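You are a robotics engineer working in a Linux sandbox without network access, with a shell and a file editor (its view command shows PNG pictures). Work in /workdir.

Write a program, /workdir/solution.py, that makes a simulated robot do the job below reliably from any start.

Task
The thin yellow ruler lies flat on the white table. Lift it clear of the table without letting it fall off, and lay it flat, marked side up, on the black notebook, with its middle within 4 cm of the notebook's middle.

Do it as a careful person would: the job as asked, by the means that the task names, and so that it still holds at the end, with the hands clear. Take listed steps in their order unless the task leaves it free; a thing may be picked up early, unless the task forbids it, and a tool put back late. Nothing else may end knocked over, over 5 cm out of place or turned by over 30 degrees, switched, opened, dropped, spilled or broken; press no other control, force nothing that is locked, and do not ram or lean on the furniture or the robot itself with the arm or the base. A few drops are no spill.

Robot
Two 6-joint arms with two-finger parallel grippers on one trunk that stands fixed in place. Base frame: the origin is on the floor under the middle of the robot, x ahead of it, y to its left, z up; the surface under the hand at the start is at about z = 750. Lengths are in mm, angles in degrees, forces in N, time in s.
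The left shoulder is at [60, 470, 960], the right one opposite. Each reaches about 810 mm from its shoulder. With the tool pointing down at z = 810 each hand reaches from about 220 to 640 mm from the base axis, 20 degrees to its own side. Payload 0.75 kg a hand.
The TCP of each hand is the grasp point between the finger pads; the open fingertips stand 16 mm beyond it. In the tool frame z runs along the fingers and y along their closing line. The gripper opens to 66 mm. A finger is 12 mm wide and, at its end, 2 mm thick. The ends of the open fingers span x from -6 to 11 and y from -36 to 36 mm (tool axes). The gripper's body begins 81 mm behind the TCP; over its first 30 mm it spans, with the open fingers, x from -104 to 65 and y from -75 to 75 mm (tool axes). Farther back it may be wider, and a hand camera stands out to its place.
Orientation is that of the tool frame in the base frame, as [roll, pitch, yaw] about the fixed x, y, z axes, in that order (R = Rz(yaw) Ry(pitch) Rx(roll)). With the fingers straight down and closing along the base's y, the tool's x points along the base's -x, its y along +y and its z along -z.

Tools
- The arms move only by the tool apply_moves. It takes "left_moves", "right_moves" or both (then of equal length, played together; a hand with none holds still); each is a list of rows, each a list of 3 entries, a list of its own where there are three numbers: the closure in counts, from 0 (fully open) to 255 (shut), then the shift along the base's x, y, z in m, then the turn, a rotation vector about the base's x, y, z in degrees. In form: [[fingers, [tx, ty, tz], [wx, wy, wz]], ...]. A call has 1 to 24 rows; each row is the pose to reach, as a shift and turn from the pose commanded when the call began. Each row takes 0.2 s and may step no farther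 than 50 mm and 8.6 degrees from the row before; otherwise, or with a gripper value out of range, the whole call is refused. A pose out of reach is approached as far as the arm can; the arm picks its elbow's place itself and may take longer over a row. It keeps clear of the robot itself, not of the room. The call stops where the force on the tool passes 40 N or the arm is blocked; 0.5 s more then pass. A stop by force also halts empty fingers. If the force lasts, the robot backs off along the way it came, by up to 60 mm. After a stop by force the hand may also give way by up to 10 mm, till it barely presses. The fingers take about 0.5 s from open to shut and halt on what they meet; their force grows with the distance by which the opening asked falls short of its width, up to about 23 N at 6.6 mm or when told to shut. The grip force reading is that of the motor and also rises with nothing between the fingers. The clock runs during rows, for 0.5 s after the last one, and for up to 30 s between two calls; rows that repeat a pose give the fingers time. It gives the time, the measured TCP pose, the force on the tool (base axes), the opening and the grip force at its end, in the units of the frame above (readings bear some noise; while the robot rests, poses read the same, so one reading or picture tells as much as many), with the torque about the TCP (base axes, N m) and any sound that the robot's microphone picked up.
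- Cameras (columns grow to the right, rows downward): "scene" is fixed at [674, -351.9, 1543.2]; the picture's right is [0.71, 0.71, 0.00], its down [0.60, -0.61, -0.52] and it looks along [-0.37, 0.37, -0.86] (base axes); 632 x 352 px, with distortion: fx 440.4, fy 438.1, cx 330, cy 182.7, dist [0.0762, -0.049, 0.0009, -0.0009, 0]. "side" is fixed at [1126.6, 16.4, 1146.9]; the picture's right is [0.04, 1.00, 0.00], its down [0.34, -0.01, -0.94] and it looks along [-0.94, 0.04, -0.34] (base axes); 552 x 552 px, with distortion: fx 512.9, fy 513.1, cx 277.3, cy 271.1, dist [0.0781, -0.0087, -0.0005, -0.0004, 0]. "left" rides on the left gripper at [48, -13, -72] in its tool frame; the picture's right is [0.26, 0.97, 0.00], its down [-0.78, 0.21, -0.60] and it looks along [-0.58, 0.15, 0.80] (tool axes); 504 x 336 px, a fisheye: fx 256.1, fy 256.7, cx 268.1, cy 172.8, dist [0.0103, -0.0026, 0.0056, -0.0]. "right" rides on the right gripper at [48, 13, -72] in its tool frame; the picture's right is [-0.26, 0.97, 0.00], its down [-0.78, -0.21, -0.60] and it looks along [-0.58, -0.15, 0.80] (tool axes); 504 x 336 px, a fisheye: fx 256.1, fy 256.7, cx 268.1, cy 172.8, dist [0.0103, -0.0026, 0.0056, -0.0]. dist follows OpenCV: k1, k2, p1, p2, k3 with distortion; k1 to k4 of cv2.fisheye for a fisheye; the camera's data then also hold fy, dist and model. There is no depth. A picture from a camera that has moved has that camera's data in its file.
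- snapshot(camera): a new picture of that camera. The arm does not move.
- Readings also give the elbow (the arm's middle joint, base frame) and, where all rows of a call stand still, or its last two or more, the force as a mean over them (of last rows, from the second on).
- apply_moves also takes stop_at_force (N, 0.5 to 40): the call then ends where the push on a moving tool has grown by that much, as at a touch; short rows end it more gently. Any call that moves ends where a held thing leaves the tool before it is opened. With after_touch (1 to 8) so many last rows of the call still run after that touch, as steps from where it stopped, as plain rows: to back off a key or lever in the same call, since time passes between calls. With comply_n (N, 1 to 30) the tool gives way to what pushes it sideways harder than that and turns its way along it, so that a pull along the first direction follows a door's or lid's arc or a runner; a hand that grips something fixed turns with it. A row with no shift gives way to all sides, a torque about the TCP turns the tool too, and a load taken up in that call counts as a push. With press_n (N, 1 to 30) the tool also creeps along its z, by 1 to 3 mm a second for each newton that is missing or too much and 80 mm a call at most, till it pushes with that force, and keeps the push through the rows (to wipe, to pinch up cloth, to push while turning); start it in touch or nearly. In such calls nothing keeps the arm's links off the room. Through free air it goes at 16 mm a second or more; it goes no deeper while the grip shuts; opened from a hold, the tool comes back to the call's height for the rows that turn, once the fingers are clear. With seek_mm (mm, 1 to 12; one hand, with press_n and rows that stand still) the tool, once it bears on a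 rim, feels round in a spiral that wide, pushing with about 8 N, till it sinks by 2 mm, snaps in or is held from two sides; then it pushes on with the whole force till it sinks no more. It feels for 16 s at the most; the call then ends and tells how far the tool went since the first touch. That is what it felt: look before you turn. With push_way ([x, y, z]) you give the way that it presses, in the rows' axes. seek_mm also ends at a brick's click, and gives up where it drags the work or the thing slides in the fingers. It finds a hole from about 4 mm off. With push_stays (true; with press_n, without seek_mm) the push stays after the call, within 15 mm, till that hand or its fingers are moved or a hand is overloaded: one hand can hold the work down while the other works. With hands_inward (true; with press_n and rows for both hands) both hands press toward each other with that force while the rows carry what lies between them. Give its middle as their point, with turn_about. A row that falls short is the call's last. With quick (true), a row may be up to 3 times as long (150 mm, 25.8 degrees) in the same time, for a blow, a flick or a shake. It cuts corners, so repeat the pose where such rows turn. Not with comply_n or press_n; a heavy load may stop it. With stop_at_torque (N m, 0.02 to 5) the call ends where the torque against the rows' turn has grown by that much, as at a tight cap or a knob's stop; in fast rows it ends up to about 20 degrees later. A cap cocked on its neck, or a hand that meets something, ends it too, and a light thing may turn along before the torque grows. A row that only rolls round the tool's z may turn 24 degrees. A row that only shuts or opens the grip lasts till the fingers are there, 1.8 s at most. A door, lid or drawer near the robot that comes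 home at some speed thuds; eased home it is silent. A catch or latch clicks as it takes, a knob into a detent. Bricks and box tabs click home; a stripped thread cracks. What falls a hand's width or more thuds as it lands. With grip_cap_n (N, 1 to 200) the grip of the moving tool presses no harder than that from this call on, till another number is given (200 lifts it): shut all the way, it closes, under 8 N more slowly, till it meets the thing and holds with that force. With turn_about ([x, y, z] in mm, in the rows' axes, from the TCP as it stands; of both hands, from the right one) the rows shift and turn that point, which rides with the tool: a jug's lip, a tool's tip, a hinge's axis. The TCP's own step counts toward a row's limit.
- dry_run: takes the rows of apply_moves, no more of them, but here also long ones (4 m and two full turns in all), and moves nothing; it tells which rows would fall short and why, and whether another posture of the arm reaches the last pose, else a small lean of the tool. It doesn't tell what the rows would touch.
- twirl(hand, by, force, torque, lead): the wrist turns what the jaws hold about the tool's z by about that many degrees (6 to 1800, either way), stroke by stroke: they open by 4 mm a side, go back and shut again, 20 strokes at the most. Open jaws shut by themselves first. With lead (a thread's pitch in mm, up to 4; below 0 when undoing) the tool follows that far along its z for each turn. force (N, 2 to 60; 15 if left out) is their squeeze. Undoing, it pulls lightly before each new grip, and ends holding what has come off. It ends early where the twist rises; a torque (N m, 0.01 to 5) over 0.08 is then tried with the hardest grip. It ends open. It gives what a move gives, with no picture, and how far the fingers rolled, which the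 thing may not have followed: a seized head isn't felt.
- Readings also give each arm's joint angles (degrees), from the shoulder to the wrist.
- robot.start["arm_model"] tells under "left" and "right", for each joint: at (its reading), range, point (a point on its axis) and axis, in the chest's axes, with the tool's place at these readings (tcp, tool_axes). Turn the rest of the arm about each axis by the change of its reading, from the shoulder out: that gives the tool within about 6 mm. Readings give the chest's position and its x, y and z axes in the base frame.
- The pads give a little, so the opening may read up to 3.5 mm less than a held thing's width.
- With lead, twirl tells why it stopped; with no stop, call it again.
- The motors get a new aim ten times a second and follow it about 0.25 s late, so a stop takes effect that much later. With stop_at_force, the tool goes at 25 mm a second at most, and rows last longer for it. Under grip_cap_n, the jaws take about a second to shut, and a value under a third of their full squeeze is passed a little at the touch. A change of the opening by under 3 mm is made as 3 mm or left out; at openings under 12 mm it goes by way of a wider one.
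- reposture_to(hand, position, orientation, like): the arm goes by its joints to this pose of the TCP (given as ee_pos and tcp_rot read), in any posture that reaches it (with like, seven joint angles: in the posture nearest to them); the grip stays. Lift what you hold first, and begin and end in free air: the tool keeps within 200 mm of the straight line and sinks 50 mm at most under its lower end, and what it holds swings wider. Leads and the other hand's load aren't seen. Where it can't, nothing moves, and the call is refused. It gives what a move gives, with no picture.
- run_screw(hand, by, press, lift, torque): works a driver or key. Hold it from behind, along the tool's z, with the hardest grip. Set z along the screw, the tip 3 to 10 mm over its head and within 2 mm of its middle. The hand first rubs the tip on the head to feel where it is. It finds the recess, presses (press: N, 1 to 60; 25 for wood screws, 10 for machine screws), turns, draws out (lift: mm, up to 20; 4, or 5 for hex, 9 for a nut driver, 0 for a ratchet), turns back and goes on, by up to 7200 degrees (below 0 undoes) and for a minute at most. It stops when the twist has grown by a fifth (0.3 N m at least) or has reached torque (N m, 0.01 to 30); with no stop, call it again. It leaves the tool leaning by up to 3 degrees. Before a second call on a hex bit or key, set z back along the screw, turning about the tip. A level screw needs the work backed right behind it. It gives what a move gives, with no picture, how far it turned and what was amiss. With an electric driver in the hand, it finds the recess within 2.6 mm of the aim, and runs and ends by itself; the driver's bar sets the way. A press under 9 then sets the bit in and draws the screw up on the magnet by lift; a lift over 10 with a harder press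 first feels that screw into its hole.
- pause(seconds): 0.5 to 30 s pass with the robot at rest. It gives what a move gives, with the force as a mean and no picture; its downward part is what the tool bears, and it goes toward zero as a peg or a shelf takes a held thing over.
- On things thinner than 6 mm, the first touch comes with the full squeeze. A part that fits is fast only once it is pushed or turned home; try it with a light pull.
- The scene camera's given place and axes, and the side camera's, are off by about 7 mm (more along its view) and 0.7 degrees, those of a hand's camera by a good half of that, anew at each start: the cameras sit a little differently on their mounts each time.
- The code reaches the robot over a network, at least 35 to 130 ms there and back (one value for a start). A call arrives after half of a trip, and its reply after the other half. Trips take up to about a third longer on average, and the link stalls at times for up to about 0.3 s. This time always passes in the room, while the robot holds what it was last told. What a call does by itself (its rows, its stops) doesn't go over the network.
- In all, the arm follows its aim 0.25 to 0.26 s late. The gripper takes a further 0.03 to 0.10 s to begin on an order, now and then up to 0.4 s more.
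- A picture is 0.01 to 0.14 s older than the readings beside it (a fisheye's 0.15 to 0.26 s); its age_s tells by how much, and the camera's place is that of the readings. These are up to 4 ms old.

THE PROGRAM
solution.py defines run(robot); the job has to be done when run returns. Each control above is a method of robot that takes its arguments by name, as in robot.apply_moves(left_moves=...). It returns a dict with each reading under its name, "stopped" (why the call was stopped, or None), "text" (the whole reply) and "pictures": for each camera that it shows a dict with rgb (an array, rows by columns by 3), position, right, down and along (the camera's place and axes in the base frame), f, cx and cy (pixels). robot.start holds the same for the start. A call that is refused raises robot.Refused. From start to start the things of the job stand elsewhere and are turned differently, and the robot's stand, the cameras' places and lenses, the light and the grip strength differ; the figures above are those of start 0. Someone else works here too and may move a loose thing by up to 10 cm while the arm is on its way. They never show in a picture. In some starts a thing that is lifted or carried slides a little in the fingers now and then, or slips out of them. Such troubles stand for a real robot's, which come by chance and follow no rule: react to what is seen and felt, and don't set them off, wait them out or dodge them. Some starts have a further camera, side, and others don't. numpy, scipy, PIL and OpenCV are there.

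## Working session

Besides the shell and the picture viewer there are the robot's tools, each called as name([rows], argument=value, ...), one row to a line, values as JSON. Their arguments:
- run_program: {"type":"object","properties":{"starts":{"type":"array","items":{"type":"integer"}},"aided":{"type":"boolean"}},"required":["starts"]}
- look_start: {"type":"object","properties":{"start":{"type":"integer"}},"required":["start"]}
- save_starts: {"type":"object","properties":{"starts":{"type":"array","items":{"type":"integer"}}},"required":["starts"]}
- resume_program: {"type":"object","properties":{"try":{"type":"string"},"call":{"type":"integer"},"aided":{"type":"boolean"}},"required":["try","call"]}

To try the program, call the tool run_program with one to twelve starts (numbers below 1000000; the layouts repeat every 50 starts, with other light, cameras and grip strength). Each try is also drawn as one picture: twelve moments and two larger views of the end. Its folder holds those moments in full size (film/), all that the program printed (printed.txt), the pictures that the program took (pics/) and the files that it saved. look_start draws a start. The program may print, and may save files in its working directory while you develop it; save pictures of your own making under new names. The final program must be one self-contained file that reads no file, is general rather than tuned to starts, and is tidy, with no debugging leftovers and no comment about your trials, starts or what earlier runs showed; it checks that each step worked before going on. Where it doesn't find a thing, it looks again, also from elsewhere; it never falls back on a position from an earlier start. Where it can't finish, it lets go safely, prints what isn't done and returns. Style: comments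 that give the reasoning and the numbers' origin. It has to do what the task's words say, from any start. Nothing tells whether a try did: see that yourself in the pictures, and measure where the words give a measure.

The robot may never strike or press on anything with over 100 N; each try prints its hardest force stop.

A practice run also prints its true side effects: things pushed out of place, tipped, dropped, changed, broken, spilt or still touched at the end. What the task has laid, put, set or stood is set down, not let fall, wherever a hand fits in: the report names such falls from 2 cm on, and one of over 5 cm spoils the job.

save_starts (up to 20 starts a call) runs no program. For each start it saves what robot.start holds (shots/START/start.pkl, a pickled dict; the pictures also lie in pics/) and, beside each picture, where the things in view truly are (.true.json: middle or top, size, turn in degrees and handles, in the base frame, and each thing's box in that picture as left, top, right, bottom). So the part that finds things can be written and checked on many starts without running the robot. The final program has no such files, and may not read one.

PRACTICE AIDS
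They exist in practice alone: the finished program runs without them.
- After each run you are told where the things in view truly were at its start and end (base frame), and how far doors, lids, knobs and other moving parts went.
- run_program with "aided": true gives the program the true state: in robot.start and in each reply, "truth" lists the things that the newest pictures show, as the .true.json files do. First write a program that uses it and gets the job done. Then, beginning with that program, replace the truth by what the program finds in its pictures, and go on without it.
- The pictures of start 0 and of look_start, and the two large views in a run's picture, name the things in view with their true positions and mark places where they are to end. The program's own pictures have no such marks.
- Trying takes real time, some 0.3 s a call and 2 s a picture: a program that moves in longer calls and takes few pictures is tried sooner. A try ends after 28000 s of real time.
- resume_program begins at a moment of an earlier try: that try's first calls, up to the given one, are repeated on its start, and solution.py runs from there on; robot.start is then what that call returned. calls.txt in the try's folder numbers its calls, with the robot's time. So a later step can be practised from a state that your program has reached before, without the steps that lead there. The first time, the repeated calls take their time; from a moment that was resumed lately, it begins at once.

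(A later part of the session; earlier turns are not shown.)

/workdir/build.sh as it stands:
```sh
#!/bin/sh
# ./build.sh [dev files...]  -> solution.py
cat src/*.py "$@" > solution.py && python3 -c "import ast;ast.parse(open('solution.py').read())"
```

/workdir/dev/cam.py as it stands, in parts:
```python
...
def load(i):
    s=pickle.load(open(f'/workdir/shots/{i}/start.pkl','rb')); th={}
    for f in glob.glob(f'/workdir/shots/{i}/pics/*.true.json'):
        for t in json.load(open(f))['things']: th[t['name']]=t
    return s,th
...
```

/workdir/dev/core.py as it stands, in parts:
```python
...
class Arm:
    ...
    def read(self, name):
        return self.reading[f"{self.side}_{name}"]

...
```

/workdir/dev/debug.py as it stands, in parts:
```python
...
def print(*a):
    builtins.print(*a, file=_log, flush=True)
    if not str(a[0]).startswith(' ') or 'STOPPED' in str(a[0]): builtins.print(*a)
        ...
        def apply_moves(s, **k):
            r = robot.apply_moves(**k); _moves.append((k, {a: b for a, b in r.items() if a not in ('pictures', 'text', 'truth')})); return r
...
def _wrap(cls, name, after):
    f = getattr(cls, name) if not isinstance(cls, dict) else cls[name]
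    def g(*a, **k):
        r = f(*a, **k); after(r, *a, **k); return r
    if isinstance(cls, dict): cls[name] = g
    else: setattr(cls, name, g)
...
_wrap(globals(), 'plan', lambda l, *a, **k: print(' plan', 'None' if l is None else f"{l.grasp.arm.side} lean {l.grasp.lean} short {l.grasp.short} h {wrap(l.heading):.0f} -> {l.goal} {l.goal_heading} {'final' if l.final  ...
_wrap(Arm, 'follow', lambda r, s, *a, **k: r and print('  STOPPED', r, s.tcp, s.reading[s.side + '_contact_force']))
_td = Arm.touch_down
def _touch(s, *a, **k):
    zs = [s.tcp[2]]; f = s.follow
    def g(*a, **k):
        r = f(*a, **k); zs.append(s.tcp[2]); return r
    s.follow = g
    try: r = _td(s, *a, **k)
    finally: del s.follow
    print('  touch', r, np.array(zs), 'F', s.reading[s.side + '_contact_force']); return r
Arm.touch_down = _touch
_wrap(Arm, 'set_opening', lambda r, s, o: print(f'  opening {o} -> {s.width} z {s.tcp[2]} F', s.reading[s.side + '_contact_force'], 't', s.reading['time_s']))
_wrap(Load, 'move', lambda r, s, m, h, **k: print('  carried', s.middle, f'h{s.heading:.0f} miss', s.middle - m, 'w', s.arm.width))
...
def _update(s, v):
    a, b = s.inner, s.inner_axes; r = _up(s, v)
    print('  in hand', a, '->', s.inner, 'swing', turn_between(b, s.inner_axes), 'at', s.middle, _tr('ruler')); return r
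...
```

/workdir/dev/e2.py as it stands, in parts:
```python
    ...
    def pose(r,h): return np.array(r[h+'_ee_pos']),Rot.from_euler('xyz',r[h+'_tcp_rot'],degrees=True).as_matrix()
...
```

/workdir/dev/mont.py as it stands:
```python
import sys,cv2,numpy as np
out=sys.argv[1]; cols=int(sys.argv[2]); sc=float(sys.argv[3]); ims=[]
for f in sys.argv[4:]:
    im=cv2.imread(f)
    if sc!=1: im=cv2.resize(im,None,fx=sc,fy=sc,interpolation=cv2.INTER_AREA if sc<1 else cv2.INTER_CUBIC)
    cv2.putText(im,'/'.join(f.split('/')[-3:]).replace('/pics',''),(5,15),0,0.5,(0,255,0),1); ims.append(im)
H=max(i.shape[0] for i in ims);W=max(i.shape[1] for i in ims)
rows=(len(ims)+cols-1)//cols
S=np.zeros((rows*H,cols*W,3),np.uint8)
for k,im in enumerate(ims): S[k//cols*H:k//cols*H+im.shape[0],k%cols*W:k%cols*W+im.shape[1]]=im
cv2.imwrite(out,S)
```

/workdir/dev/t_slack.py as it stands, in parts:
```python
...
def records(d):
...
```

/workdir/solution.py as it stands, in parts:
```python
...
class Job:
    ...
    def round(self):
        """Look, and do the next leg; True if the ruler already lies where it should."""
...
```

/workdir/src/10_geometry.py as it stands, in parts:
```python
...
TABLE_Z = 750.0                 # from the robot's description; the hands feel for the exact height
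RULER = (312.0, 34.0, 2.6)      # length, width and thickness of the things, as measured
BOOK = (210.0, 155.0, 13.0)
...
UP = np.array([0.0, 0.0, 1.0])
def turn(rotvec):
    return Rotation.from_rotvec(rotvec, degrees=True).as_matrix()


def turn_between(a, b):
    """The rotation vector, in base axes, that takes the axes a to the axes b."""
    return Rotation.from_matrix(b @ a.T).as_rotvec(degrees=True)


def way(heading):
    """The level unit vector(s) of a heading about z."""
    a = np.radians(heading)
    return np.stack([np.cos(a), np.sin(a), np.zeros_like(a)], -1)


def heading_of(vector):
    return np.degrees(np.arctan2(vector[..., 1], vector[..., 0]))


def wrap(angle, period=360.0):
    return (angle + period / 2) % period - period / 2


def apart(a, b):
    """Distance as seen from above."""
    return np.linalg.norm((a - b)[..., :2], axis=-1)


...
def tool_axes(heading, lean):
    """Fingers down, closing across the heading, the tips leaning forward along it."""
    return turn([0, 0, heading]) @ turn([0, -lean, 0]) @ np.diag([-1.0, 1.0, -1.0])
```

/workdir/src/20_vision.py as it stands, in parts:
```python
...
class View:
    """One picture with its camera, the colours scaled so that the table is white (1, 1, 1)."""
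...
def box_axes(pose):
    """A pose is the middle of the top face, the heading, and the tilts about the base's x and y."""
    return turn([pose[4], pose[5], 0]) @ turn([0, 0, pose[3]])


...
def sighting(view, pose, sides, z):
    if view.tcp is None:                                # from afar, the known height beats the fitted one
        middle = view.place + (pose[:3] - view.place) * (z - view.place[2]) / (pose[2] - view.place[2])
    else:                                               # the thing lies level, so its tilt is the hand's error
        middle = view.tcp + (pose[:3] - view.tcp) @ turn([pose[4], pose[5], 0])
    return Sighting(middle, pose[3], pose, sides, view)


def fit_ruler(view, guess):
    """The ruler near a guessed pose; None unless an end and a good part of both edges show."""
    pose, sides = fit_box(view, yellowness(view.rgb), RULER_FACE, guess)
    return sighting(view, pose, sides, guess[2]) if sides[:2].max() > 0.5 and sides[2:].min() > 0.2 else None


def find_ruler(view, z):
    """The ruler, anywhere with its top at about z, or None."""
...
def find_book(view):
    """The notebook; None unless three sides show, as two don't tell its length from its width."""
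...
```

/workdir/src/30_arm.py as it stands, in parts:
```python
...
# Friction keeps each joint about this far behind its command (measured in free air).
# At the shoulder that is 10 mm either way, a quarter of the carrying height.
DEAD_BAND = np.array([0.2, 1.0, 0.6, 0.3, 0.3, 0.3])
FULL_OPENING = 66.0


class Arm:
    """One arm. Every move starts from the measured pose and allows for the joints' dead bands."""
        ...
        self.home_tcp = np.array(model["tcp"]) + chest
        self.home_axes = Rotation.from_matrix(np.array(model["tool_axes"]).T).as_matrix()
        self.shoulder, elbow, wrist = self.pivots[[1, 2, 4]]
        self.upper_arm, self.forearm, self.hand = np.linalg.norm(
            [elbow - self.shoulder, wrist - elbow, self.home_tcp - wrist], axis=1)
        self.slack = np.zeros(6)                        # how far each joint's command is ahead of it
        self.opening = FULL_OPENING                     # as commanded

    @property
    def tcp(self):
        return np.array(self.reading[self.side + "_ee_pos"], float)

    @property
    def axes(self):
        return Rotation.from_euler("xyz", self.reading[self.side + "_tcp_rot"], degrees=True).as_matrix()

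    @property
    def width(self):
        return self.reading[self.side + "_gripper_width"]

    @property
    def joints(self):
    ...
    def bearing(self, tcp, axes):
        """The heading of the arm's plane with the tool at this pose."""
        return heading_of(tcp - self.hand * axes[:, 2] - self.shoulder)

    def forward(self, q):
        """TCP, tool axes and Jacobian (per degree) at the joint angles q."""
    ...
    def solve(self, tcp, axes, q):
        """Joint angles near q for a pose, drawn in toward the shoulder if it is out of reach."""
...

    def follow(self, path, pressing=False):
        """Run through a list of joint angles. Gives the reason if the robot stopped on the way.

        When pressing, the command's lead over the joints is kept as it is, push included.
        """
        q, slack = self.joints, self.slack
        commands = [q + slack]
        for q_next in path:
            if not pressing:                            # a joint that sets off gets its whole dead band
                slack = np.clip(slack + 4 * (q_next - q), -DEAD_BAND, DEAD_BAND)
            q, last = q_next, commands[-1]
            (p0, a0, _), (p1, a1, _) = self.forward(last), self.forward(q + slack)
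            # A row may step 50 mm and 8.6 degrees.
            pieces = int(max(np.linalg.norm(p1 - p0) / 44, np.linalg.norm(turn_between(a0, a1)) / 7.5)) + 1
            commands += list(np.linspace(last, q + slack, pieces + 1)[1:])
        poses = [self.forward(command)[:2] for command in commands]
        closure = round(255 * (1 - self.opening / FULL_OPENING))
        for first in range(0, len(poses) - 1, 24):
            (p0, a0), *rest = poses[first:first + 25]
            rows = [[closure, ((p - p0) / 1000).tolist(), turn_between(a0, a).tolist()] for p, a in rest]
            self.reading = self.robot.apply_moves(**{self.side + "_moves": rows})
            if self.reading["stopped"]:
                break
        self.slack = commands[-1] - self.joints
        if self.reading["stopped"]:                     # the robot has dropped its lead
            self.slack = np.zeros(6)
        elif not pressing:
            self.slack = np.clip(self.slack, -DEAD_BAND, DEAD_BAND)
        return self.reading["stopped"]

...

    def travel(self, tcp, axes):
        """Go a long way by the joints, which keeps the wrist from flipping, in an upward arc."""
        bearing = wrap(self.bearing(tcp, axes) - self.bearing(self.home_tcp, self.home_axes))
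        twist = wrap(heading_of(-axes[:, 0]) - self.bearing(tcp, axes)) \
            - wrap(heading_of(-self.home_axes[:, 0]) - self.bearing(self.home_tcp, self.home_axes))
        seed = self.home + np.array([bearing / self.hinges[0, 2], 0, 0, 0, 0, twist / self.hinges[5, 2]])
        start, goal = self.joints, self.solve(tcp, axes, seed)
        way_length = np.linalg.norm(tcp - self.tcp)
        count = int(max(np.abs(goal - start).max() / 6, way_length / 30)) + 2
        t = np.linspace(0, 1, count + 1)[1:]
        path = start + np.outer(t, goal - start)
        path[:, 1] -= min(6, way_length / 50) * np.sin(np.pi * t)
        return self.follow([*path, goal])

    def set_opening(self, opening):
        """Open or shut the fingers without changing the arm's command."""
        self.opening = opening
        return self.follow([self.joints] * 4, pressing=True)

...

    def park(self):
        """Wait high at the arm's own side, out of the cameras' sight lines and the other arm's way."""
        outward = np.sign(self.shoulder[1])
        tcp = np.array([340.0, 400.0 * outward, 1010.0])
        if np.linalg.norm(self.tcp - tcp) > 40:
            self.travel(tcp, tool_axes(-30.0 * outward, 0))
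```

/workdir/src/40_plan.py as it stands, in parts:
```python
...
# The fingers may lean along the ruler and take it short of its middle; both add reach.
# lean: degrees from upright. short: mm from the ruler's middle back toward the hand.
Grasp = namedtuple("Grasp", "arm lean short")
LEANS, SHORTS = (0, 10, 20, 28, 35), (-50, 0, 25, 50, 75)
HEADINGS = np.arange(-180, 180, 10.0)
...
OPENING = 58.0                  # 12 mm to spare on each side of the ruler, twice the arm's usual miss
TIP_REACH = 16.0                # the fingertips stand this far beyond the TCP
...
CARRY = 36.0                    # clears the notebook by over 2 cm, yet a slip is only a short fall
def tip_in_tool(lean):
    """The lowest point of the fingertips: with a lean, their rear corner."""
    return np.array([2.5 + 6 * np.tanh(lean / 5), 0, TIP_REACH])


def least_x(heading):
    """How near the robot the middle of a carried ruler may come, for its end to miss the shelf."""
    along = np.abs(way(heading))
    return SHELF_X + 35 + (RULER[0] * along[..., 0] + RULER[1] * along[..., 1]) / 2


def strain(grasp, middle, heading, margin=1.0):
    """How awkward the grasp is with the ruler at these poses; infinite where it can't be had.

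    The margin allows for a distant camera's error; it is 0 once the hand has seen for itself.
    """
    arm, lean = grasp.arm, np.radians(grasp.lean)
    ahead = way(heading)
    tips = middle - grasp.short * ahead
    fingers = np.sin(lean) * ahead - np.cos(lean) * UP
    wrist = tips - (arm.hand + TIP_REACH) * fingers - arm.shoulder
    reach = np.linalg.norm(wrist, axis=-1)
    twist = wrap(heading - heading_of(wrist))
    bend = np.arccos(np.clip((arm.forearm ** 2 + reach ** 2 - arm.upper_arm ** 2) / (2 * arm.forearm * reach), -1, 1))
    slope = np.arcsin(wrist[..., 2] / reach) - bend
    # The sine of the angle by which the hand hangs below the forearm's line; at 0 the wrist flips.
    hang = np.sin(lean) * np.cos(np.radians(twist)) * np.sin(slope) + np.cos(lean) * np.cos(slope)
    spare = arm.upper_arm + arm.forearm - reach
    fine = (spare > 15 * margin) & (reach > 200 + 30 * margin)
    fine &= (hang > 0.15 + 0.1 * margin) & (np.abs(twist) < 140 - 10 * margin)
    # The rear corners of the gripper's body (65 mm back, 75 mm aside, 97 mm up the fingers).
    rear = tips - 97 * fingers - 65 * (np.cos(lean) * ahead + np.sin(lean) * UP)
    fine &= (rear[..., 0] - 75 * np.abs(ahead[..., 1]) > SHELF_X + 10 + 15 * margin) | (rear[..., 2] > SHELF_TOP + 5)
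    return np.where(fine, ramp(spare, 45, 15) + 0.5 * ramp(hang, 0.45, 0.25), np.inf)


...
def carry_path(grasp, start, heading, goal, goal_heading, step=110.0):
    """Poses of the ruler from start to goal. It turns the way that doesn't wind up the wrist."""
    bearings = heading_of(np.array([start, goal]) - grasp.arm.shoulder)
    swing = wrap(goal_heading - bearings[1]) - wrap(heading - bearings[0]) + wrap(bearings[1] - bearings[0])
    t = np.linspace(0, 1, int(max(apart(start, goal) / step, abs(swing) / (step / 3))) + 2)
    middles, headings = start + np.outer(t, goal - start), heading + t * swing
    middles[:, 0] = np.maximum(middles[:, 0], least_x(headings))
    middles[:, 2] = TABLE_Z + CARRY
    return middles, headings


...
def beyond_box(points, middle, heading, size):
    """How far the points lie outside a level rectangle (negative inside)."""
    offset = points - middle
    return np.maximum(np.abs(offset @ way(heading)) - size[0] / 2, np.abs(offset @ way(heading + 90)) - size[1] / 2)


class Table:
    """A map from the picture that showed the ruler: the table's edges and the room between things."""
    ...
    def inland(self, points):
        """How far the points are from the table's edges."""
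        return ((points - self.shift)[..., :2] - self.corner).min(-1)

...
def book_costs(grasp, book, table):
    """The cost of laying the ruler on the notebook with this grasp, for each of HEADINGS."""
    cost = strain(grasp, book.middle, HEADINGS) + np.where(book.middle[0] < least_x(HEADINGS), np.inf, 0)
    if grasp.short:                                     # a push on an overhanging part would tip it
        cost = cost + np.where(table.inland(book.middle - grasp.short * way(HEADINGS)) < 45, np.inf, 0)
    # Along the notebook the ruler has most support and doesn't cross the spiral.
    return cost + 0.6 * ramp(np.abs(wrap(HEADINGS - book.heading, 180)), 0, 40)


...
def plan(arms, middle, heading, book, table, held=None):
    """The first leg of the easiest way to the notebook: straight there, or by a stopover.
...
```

```bash
cd /workdir; cat > dev/t_band.py <<'E'
import sys; sys.path.insert(0,'dev')
from t_slack import *
for s in (1,2,3,4,6,11):
    R=records(f'runs/008_start{s}')
    for side in('left','right'):
        Q=[r for r in R if r['side']==side and not r['stopped']]
        if len(Q)<10: continue
        out=''
        for j in range(6):
            # pairs of consecutive moves in which the joint clearly moved in opposite directions
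            W=[]; last=None
            for r in Q:
                d=r['q'][j]-r['q0'][j]; c=np.diff(r['cmd'][:,j]); c=c[np.abs(c)>0.02]
                if abs(d)>0.25 and len(c) and np.sign(c[-1])==np.sign(d) and r['tcp'][2]<900:
                    sl=r['cmd'][-1,j]-r['q'][j]
                    if last is not None and np.sign(d)!=last[0]: W.append((sl-last[1])*np.sign(d)/2)
                    last=(np.sign(d),sl)
            out+=f" | j{j} "+(f"{np.median(W):.2f}±{np.std(W):.2f}({len(W)})" if W else '-')
        print(s,side,out)
E
python3 dev/t_band.py; python3 dev/t_slack.py runs/008_start4 right | sed -n 9,22p | cut -c1-110; python3 - <<'E'
import pickle
s,m=pickle.load(open('/workdir/runs/008_start4/moves.pkl','rb')); print([k for k in m[5][1]]); print({k:v for k,v in m[5][1].items() if 'allow' in k}); print(s['arm_model']['left']['range'])
E
```

```text
1 left  | j0 0.09±0.01(3) | j1 1.24±0.10(5) | j2 0.39±0.13(8) | j3 0.02±0.06(5) | j4 0.32±0.15(5) | j5 0.32±0.12(3)
1 right  | j0 0.09±0.00(1) | j1 1.20±0.12(3) | j2 0.31±0.09(2) | j3 -0.06±0.18(7) | j4 0.29±0.23(5) | j5 0.13±0.14(5)
2 left  | j0 - | j1 1.46±0.23(3) | j2 0.20±0.19(6) | j3 -0.02±0.08(4) | j4 0.19±0.24(3) | j5 0.20±0.13(6)
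2 right  | j0 0.07±0.00(1) | j1 1.40±0.04(3) | j2 0.46±0.02(2) | j3 0.16±0.14(5) | j4 0.14±0.11(5) | j5 0.13±0.13(5)
3 left  | j0 0.09±0.00(1) | j1 1.33±0.16(3) | j2 0.08±0.14(4) | j3 0.01±0.15(2) | j4 -0.09±0.14(3) | j5 0.03±0.24(4)
4 left  | j0 - | j1 1.04±0.06(3) | j2 0.40±0.09(4) | j3 0.01±0.23(6) | j4 0.20±0.05(3) | j5 -0.03±0.15(5)
4 right  | j0 0.08±0.01(2) | j1 1.43±0.00(1) | j2 0.26±0.22(4) | j3 0.04±0.15(6) | j4 0.21±0.34(3) | j5 0.12±0.19(4)
6 left  | j0 -0.05±0.05(2) | j1 1.06±0.19(5) | j2 0.41±0.15(6) | j3 0.18±0.40(5) | j4 0.14±0.15(5) | j5 0.30±0.22(6)
6 right  | j0 0.18±0.01(2) | j1 1.33±0.21(3) | j2 -0.00±0.18(4) | j3 0.22±0.04(2) | j4 0.31±0.26(3) | j5 0.21±0.11(4)
11 left  | j0 0.22±0.08(2) | j1 1.42±0.16(3) | j2 0.18±0.23(4) | j3 0.48±0.23(2) | j4 0.06±0.07(3) | j5 0.30±0.34(2)
11 right  | j0 0.15±0.04(2) | j1 1.58±0.18(3) | j2 -0.11±0.29(4) | j3 0.05±0.11(5) | j4 -0.01±0.12(5) | j5 0.12±0.24(5)
z 769.6 g 31 dq [ 0.01  0.12 -0.18 -0.07 -0.16  0.33] slack [ 0.47  1.46 -1.74 -1.36  0.44  0.83] tau [-0.71 -
z 769.4 g162 dq [-0.25  0.06  0.02 -0.53 -0.47 -0.01] slack [ 0.72  1.40 -1.77 -0.84  0.91  0.84] tau [-0.91 -
z 773.9 g162 dq [ 0.13 -0.02 -1.06 -0.06  1.73 -0.26] slack [ 0.27 -2.12 -1.23 -1.10  0.30  0.80] tau [ 0.45  
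z 807.3 g162 dq [-0.08 -3.40  0.22  0.29  2.04 -0.71] slack [ 0.23 -1.92 -1.06 -1.08  0.91  1.17] tau [ 0.85  
z 812.5 g162 dq [-8.66 -9.00  9.00  8.36 -9.00 -9.00] slack [ 0.17 -1.97 -0.00 -1.57 -0.44  1.26] tau [ 0.69  
z 817.2 g162 dq [-9.00 -9.00  9.00  9.00 -6.69 -9.00] slack [ 0.44 -1.27 -0.40 -2.63 -1.12  2.56] tau [-0.28  
z 819.1 g162 dq [ 0.59 -0.08 -0.44 -3.17 -0.50  2.77] slack [ 0.64  0.37 -0.99 -2.47 -1.13  2.57] tau [ 0.16  
z 819.5 g162 dq [ 0.06  0.03 -0.06 -0.13 -0.37  0.23] slack [ 0.59  0.71 -0.84 -2.09 -1.18  2.06] tau [ 0.57 -
z 819.7 g162 dq [-0.02  0.02  0.05  0.41 -0.43 -0.33] slack [ 0.61  1.06 -0.81 -2.25 -1.19  2.11] tau [ 0.25 -
z 819.7 g 31 dq [ 0.03  0.07 -0.02  0.18 -0.36 -0.16] slack [ 0.58  0.99 -0.79 -2.44 -0.82  2.27] tau [-0.03 -
z 846.1 g 31 dq [ 0.07 -3.01 -1.24 -3.33  3.92  3.51] slack [ 0.51 -1.49 -0.75 -1.70 -0.77  1.70] tau [-0.58  
z 871.2 g 31 dq [ 0.03 -2.48 -1.68 -1.91  3.97  2.30] slack [ 0.47 -1.55 -0.74 -2.00 -0.75  1.89] tau [-0.48  
z1019.7 g 31 dq [-9.00 -9.00  9.00 -9.00  9.00  9.00] slack [ 0.41 -1.14  0.97 -1.31 -0.60  1.07] tau [ 0.20 -
['stopped', 'time_s', 'left_ee_pos', 'left_tcp_rot', 'left_contact_force', 'left_moment', 'left_gripper_width', 'left_gripper_force', 'left_joint angles', 'left_elbow', 'right_ee_pos', 'right_tcp_rot', 'right_contact_force', 'right_moment', 'right_gripper_width', 'right_gripper_force', 'right_joint angles', 'right_elbow', "left joints allow a turn about the tool's z of", 'chest position', 'chest axes']
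{"left joints allow a turn about the tool's z of": [190.0, -160.0]}
[[-175.0, 175.0], [-104.0, 70.0], [0.0, 0.0], [2.0, 178.0], [-175.0, 175.0], [-105.0, 126.0], [-175.0, 175.0]]
```

```bash
cd /workdir; F=""; for s in 1 2 3 4 6 11; do F="$F $(ls runs/008_start$s/pics/*{left,right}.png | sort -t/ -k4 | tail -1)"; done; python3 dev/mont.py view/a.png 3 1 $F;  F=""; for s in 1 2 3 4 6 11; do F="$F $(ls runs/008_start$s/pics/*scene.png | tail -2 | head -1)"; done; python3 dev/mont.py view/b.png 3 0.8 $F
```

```text
(no output)
```

View /workdir/view/a.png

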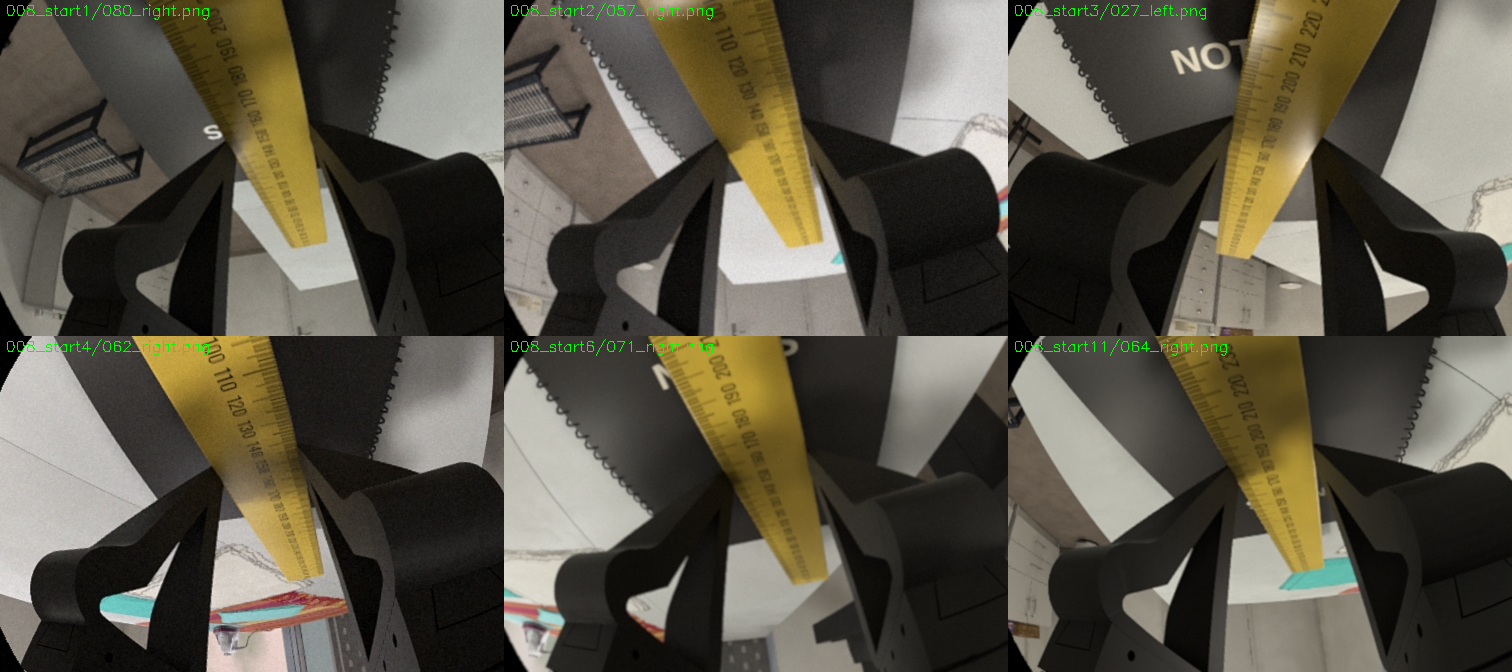

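View /workdir/view/b.png

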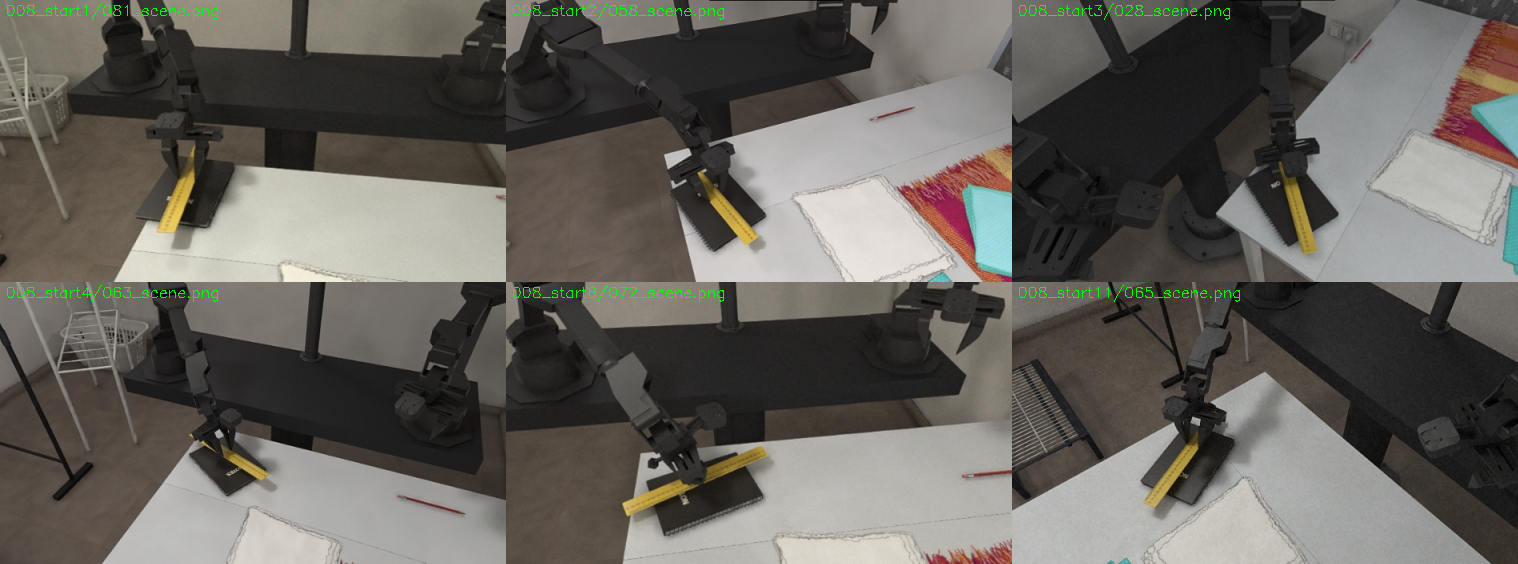

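```bash
cd /workdir
python3 - <<'E'
s=open('src/30_arm.py').read()
s=s.replace('''# At the shoulder that is 10 mm either way, a quarter of the carrying height.
DEAD_BAND = np.array([0.2, 1.0, 0.6, 0.3, 0.3, 0.3])
FULL_OPENING = 66.0
''','''# At the shoulder that is 13 mm either way, a third of the carrying height.
DEAD_BAND = np.array([0.12, 1.35, 0.45, 0.15, 0.22, 0.2])
FULL_OPENING = 66.0
''')
s=s.replace('''    @property
    def joints(self):''','''    @property
    def closure(self):
        return round(255 * (1 - self.opening / FULL_OPENING))

    @property
    def joints(self):''')
a=s.index('    def follow('); b=s.index('    def travel(')
s=s[:a]+'''    def send(self, rows, **options):
        self.reading = self.robot.apply_moves(**{self.side + "_moves": rows}, **options)
        if self.reading["stopped"]:                     # the robot has dropped its command's lead
            self.slack = np.zeros(6)
        return self.reading["stopped"]

    def follow(self, path):
        """Run through a list of joint angles. Gives the reason if the robot stopped on the way."""
        q, slack = self.joints, self.slack
        commands = [q + slack]
        for q_next in path:
            # A joint that sets off gets its whole dead band, but not at once for a mere wobble.
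            slack = np.clip(slack + 6 * (q_next - q), -DEAD_BAND, DEAD_BAND)
            q, last = q_next, commands[-1]
            (p0, a0, _), (p1, a1, _) = self.forward(last), self.forward(q + slack)
            # A row may step 50 mm and 8.6 degrees.
            pieces = int(max(np.linalg.norm(p1 - p0) / 44, np.linalg.norm(turn_between(a0, a1)) / 7.5)) + 1
            commands += list(np.linspace(last, q + slack, pieces + 1)[1:])
        poses = [self.forward(command)[:2] for command in commands]
        for first in range(0, len(poses) - 1, 24):
            (p0, a0), *rest = poses[first:first + 25]
            if self.send([[self.closure, ((p - p0) / 1000).tolist(), turn_between(a0, a).tolist()] for p, a in rest]):
                return self.reading["stopped"]
        self.slack = np.clip(commands[-1] - self.joints, -DEAD_BAND, DEAD_BAND)
        return None

    def move(self, tcp, axes, step=15.0, within=6.0):
        """Go straight to a pose, `step` mm a row; go again if friction left the TCP off its place."""
        for _ in range(3):
            start, start_axes, q = self.tcp, self.axes, self.joints
            rotation = turn_between(start_axes, axes)
            count = int(max(np.linalg.norm(tcp - start) / step, np.linalg.norm(rotation) / 4)) + 1
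            path = []
            for t in np.linspace(0, 1, count + 1)[1:]:
                q = self.solve(start + t * (tcp - start), turn(t * rotation) @ start_axes, q)
                path.append(q)
            stopped = self.follow(path + [q])           # the last row lets the arm settle
            if stopped or np.linalg.norm(self.tcp - self.forward(q)[0]) < within:
                break
        return stopped

'''+s[b:]
a=s.index('    def set_opening('); b=s.index('    def park(')
s=s[:a]+'''    def stay(self, rows, **options):
        return self.send([[self.closure, [0, 0, 0], [0, 0, 0]]] * rows, **options)

    def set_opening(self, opening):
        self.opening = opening
        return self.stay(3)

    def touch_down(self, expected):
        """Creep down until the tool bears lightly on something; True if that is near the TCP height expected.

        Friction blurs the force reading, so the sign of a touch is a call that gets no deeper. A
        call at 4 N lowers the command by about 25 mm, so two outlast the shoulder's dead band.
        Much more than 4 N would jam the fingertips on the table as they close.
        """
        descent = self.solve(self.tcp - 5 * UP, self.axes, self.joints) - self.joints
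        force = 4
        for call in range(8):
            before = self.tcp[2]
            if self.stay(12, press_n=force, push_way=[0, 0, -1]):
                break
            self.slack = np.clip(6 * descent, -DEAD_BAND, DEAD_BAND)
            if call and before - self.tcp[2] < 1:
                if self.tcp[2] < expected + 9 or force > 4:
                    break
                force = 8                               # too high for a touch: it may be friction after all
            if self.tcp[2] < expected - 25:
                break
        return -25 < self.tcp[2] - expected < 9

'''+s[b:]
open('src/30_arm.py','w').write(s)

s=open('src/40_plan.py').read()
s=s.replace('''# lean: degrees from upright. short: mm from the ruler's middle back toward the hand.
Grasp = namedtuple("Grasp", "arm lean short")''','''# lean: degrees from upright. short: mm from the ruler's middle back toward the hand.
# caution: 1 leaves room for a distant camera's error; 0 once things are measured from the hand.
Grasp = namedtuple("Grasp", "arm lean short caution", defaults=[1.0])''')
s=s.replace('''def strain(grasp, middle, heading, margin=1.0):
    """How awkward the grasp is with the ruler at these poses; infinite where it can't be had.

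    The margin allows for a distant camera's error; it is 0 once the hand has seen for itself.
    """
    arm, lean = grasp.arm, np.radians(grasp.lean)''','''def strain(grasp, middle, heading):
    """How awkward the grasp is with the ruler at these poses; infinite where it can't be had."""
    arm, lean, caution = grasp.arm, np.radians(grasp.lean), grasp.caution''')
s=s.replace('* margin','* caution')
s=s.replace('''    cost = strain(grasp, book.middle, HEADINGS) + np.where(book.middle[0] < least_x(HEADINGS), np.inf, 0)
    if grasp.short:                                     # a push on an overhanging part would tip it
        cost = cost + np.where(table.inland(book.middle - grasp.short * way(HEADINGS)) < 45, np.inf, 0)
''','''    fine = book.middle[0] + 10 * (1 - grasp.caution) > least_x(HEADINGS)
    if grasp.short:                                     # a push on an overhanging part would tip it
        fine &= table.inland(book.middle - grasp.short * way(HEADINGS)) > 30 + 15 * grasp.caution
    cost = np.where(fine, strain(grasp, book.middle, HEADINGS), np.inf)
''')
s=s.replace("    middles[:, 2] = TABLE_Z + CARRY\n","    middles[:, 2] = TABLE_Z + RULER[2] + CARRY\n")
open('src/40_plan.py','w').write(s)
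E
cat > src/50_job.py <<'E'


# ---------------------------------------------------------------- the job

HOVER, LOW = 75.0, 14.0         # tip heights for the first and the last look; the hand judges height to 6 mm
# 10 mm under the ruler's width gives the full squeeze, yet a ruler that escapes isn't stood on edge.
PINCH = 24.0
ON_TARGET = 28.0                # the 40 mm allowed, less what a picture may misjudge
ROUNDS = 10


class Trouble(Exception):
    """A step didn't work. The hand lets go safely, and the next round starts with a fresh look."""


def tool_pose(grasp, middle, heading, tilt):
    """TCP and tool axes, as the arm reads them, that put the fingertips level with the ruler's underside."""
    axes = tool_axes(heading, grasp.lean)
    return middle - grasp.short * way(heading) - RULER[2] * UP - axes @ tip_in_tool(grasp.lean), tilt @ axes


def tilt_of(seen):
    """By how much the hand's read axes are off, from a thing that lies level."""
    return turn([*np.clip(seen.pose[4:], -8, 8), 0])


def holds(arm):
    """Told to close further, the fingers stand at the ruler's width (the pads give up to 3.5 mm)."""
    return arm.opening == PINCH and RULER[1] - 4 < arm.width < RULER[1] + 2


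class Load:
    """The ruler in a hand: where it sits in the fingers, and how to keep it level."""

    def __init__(self, grasp, middle, heading, tilt):
        self.grasp, self.arm = grasp, grasp.arm
        tcp, axes = self.arm.tcp, self.arm.axes
        # Its middle and axes in the tool frame; the fingers have centred it and turned it square.
        self.seat = axes.T @ tilt @ (middle - tcp) * [1, 0, 1]
        self.seat_axes = axes.T @ tilt @ turn([0, 0, heading_of(np.cross(axes[:, 1], UP))])
        # The hand's tilt error comes from the joints, so it turns with the arm's plane.
        self.error = turn_between(np.eye(3), tilt) @ turn([0, 0, self.arm.bearing(tcp, axes)])

    def tilt(self, tcp, axes):
        return turn(turn([0, 0, self.arm.bearing(tcp, axes)]) @ self.error)

    @property
    def middle(self):
        tcp, axes = self.arm.tcp, self.arm.axes
        return tcp + self.tilt(tcp, axes).T @ axes @ self.seat

    @property
    def heading(self):
        return heading_of(self.arm.axes @ self.seat_axes[:, 0])

    def update(self, view):
        """See whether the ruler has slid or swung in the fingers."""
        tcp, axes = self.arm.tcp, self.arm.axes
        slope = turn_between(turn([0, 0, self.heading]), axes @ self.seat_axes)
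        seen = fit_ruler(view, [*(tcp + axes @ self.seat), self.heading, *slope[:2]])
        if seen:
            self.seat, self.seat_axes = axes.T @ (seen.pose[:3] - tcp), axes.T @ box_axes(seen.pose)

    def move(self, middle, heading, step=15.0):
        level = turn([0, 0, heading]) @ self.seat_axes.T
        tcp = middle - level @ self.seat
        if self.arm.move(tcp, self.tilt(tcp, level) @ level, step):
            raise Trouble("the hand met something on the way")
        if not holds(self.arm):
            raise Trouble("the ruler slipped out of the fingers")


class Job:
    def __init__(self, robot):
        self.robot = robot
        self.arms = [Arm(robot, "left"), Arm(robot, "right")]
        self.fixed_cameras = [name for name in ("scene", "side") if name in robot.start["pictures"]]

    def view(self, camera, tcp=None):
        return View(self.robot.snapshot(camera=camera)["pictures"][camera], tcp)

    def hand_view(self, arm):
        return self.view(arm.side, arm.tcp)

    def all_views(self):
        """Pictures from ever more places, each taken only when it is asked for."""
        for camera in self.fixed_cameras:
            yield self.view(camera)
        for x, y in ((380, 100), (330, 300), (300, -40), (450, 220)):
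            for arm in self.arms:
                outward = np.sign(arm.shoulder[1])
                arm.travel(np.array([x, y * outward, 1060.0]), tool_axes(-30.0 * outward, -5))
                view = self.hand_view(arm)
                arm.park()
                yield view

    def survey(self):
        """The ruler and the notebook, from one picture if possible, with both hands out of the way."""
        for arm in self.arms:
            arm.park()
        ruler = book = None
        for count, view in enumerate(self.all_views(), 1):
            pair = find_ruler(view, TABLE_Z + RULER[2]), find_book(view)
            ruler, book = pair if all(pair) else (ruler or pair[0], book or pair[1])
            if all(pair) or ruler and book and count >= len(self.fixed_cameras):
                break
        else:
            raise Trouble("the %s can't be seen" % ("notebook" if ruler else "ruler"))
        raised = sighting(ruler.view, ruler.pose, ruler.sides, TABLE_Z + BOOK[2] + RULER[2])
        return raised if beyond_box(raised.middle, book.middle, book.heading, BOOK) < 0 else ruler, book

    def line_up(self, grasp, middle, heading):
        """Bring the open fingers down astride the ruler, levelled and centred by the hand's own pictures."""
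        arm, z, tilt, height, misses = grasp.arm, middle[2], np.eye(3), HOVER, 0
        arm.opening = OPENING
        arm.travel(*tool_pose(grasp, middle + height * UP, heading, tilt))
        for _ in range(9):
            seen = find_ruler(self.hand_view(arm), z)
            if seen is None:                            # glare moves with the camera, and height widens the view
                misses, height = misses + 1, HOVER + 40 * misses
                if misses > 3:
                    raise Trouble("the hand's camera doesn't find the ruler")
                arm.move(arm.tcp + 15 * UP, arm.axes)
                arm.move(*tool_pose(grasp, middle + height * UP + 25 * (-1) ** misses * way(heading), heading, tilt))
                continue
            middle, heading, tilt = seen.middle, heading + wrap(seen.heading - heading, 180), tilt_of(seen)
            if not np.isfinite(strain(grasp, middle, heading)):
                raise Trouble("the ruler lies beyond this grasp's reach")
            tcp, axes = tool_pose(grasp, middle, heading, tilt)
            along, across, above = np.abs((arm.tcp - tcp) @ turn([0, 0, heading]))
            roll, _, yaw = np.abs(turn_between(axes, arm.axes) @ turn([0, 0, heading]))
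            if height == LOW and along < 15 and across < 6 and roll < 1.5 and yaw < 4:
                return middle, heading, tilt
            if above < 30 and (across > 10 or yaw > 10):                    # don't sweep over the ruler
                arm.move(arm.tcp + 25 * UP, arm.axes)
            height = LOW if height < HOVER and across < 12 and yaw < 8 else 40.0
            arm.move(tcp + height * UP, axes)
        raise Trouble("the hand doesn't come to rest astride the ruler")

    def pick(self, grasp, middle, heading):
        """Feel for the surface on both sides of the ruler, pinch its edges and lift it straight up."""
        arm = grasp.arm
        middle, heading, tilt = self.line_up(grasp, middle, heading)
        for _ in range(3):
            if not arm.touch_down(tool_pose(grasp, middle, heading, tilt)[0][2]):
                raise Trouble("the fingertips don't come down beside the ruler")
            if not arm.set_opening(PINCH):
                break
            arm.set_opening(OPENING)                    # a stop halts the fingers and may lift the hand
        if not holds(arm):
            raise Trouble("the fingers missed the ruler's edges")
        load = Load(grasp, middle, heading, tilt)
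        load.move(np.r_[load.middle[:2], TABLE_Z + RULER[2] + CARRY], load.heading, step=8)
        return load

    def look_again(self, load):
        """Where the notebook is now, measured from the held ruler in the same picture; or None."""
        for camera in self.fixed_cameras:
            view = self.view(camera)
            ruler, book = find_ruler(view, load.middle[2]), find_book(view)
            if ruler and book:
                return book._replace(middle=book.middle + load.middle - ruler.middle)
        return None

    def carry(self, load, leg, book, table):
        """Take the ruler to its goal, following the notebook if it moves; gives the height to lay it at."""
        for _ in range(5):
            leg = plan(self.arms, load.middle, load.heading, book, table, held=load.grasp) or leg
            middles, headings = carry_path(load.grasp, load.middle, load.heading, leg.goal, leg.goal_heading)
            for middle, heading in zip(middles[1:], headings[1:]):
                load.move(middle, heading)
                load.update(self.hand_view(load.arm))
            earlier, book = book, self.look_again(load) or book
            if apart(load.middle, book.middle) < 12 if leg.final else apart(earlier.middle, book.middle) < 30:
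                break
        return TABLE_Z + RULER[2] + (BOOK[2] if leg.final else 0)

    def let_go(self, arm, expected=TABLE_Z + TIP_REACH):
        """Set down what the hand holds, open, and rise clear."""
        if holds(arm):
            arm.touch_down(expected)
        if arm.tcp[2] < TABLE_Z + 100:
            # Fingers that slide on the cover drag the notebook along, so they part only a little down there.
            arm.set_opening(max(arm.opening, RULER[1] + 12))
            arm.move(arm.tcp + 15 * UP, arm.axes, step=8)
            arm.opening = OPENING
            arm.move(np.r_[arm.tcp[:2], TABLE_Z + 120], arm.axes, step=25, within=15)

    def do_leg(self, ruler, book):
        table = Table(ruler, book)
        leg = plan(self.arms, ruler.middle, ruler.heading, book, table)
        if leg is None:
            raise Trouble("no grasp within the arms' reach gets the ruler to the notebook")
        arm = leg.grasp.arm
        try:
            load = self.pick(leg.grasp._replace(caution=0.0), ruler.middle, leg.heading)
            if apart(load.middle, ruler.middle) < 45:   # else it was moved, and tells nothing of the camera
                table.shift = (load.middle - ruler.middle) * [1, 1, 0]
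            z = self.carry(load, leg, book._replace(middle=book.middle + table.shift), table)
            load.move(np.r_[load.middle[:2], z + 10], load.heading, step=8)
            self.let_go(arm, arm.tcp[2] - (load.middle[2] - z))
        finally:
            self.let_go(arm)


def run(robot):
    job = Job(robot)
    for rounds_left in range(ROUNDS, -1, -1):
        try:
            ruler, book = job.survey()
            if apart(ruler.middle, book.middle) < ON_TARGET:
                print("Done: the ruler lies on the notebook.")
                return
            if rounds_left:
                job.do_leg(ruler, book)
        except (Trouble, robot.Refused) as trouble:
            print("Trouble:", trouble)
    print("Not done: the ruler doesn't lie on the middle of the notebook.")
E
sed -i '/^from contextlib import closing$/d' src/10_geometry.py
python3 - <<'E'
s=open('/workdir/dev/debug.py').read()
a=s.index('_td = Arm.touch_down'); b=s.index("_wrap(Arm, 'set_opening'")
s=s[:a]+'''_td = Arm.touch_down
def _touch(s, e):
    zs = [s.tcp[2]]; f = s.send; p = s.tcp
    def g(*a, **k):
        r = f(*a, **k); zs.append(s.tcp[2]); return r
    s.send = g
    try: r = _td(s, e)
    finally: del s.send
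    print('  touch', r, np.array(zs), f'expected {e:.1f} drift {apart(p, s.tcp):.1f}', 'F', s.reading[s.side + '_contact_force']); return r
Arm.touch_down = _touch
'''+s[b:]
s=s.replace("_wrap(Arm, 'follow'","_wrap(Arm, 'send'").replace("print('  STOPPED', r,","print('  STOPPED', r[:90],").replace('s.inner_axes','s.seat_axes').replace('s.inner','s.seat')
open('/workdir/dev/debug.py','w').write(s)
E
./build.sh dev/debug.py
cat > dev/summ.sh <<'E'
#!/bin/sh
# dev/summ.sh RUN [pattern]
for d in $(ls -d runs/$1_* | sort -V); do echo "== $d"; grep -E "${2:-touch|STOP|Trouble|None|plan}" $d/log.txt | cut -c1-${3:-140}; done
E
chmod +x dev/summ.sh
```

```text
(no output)
```

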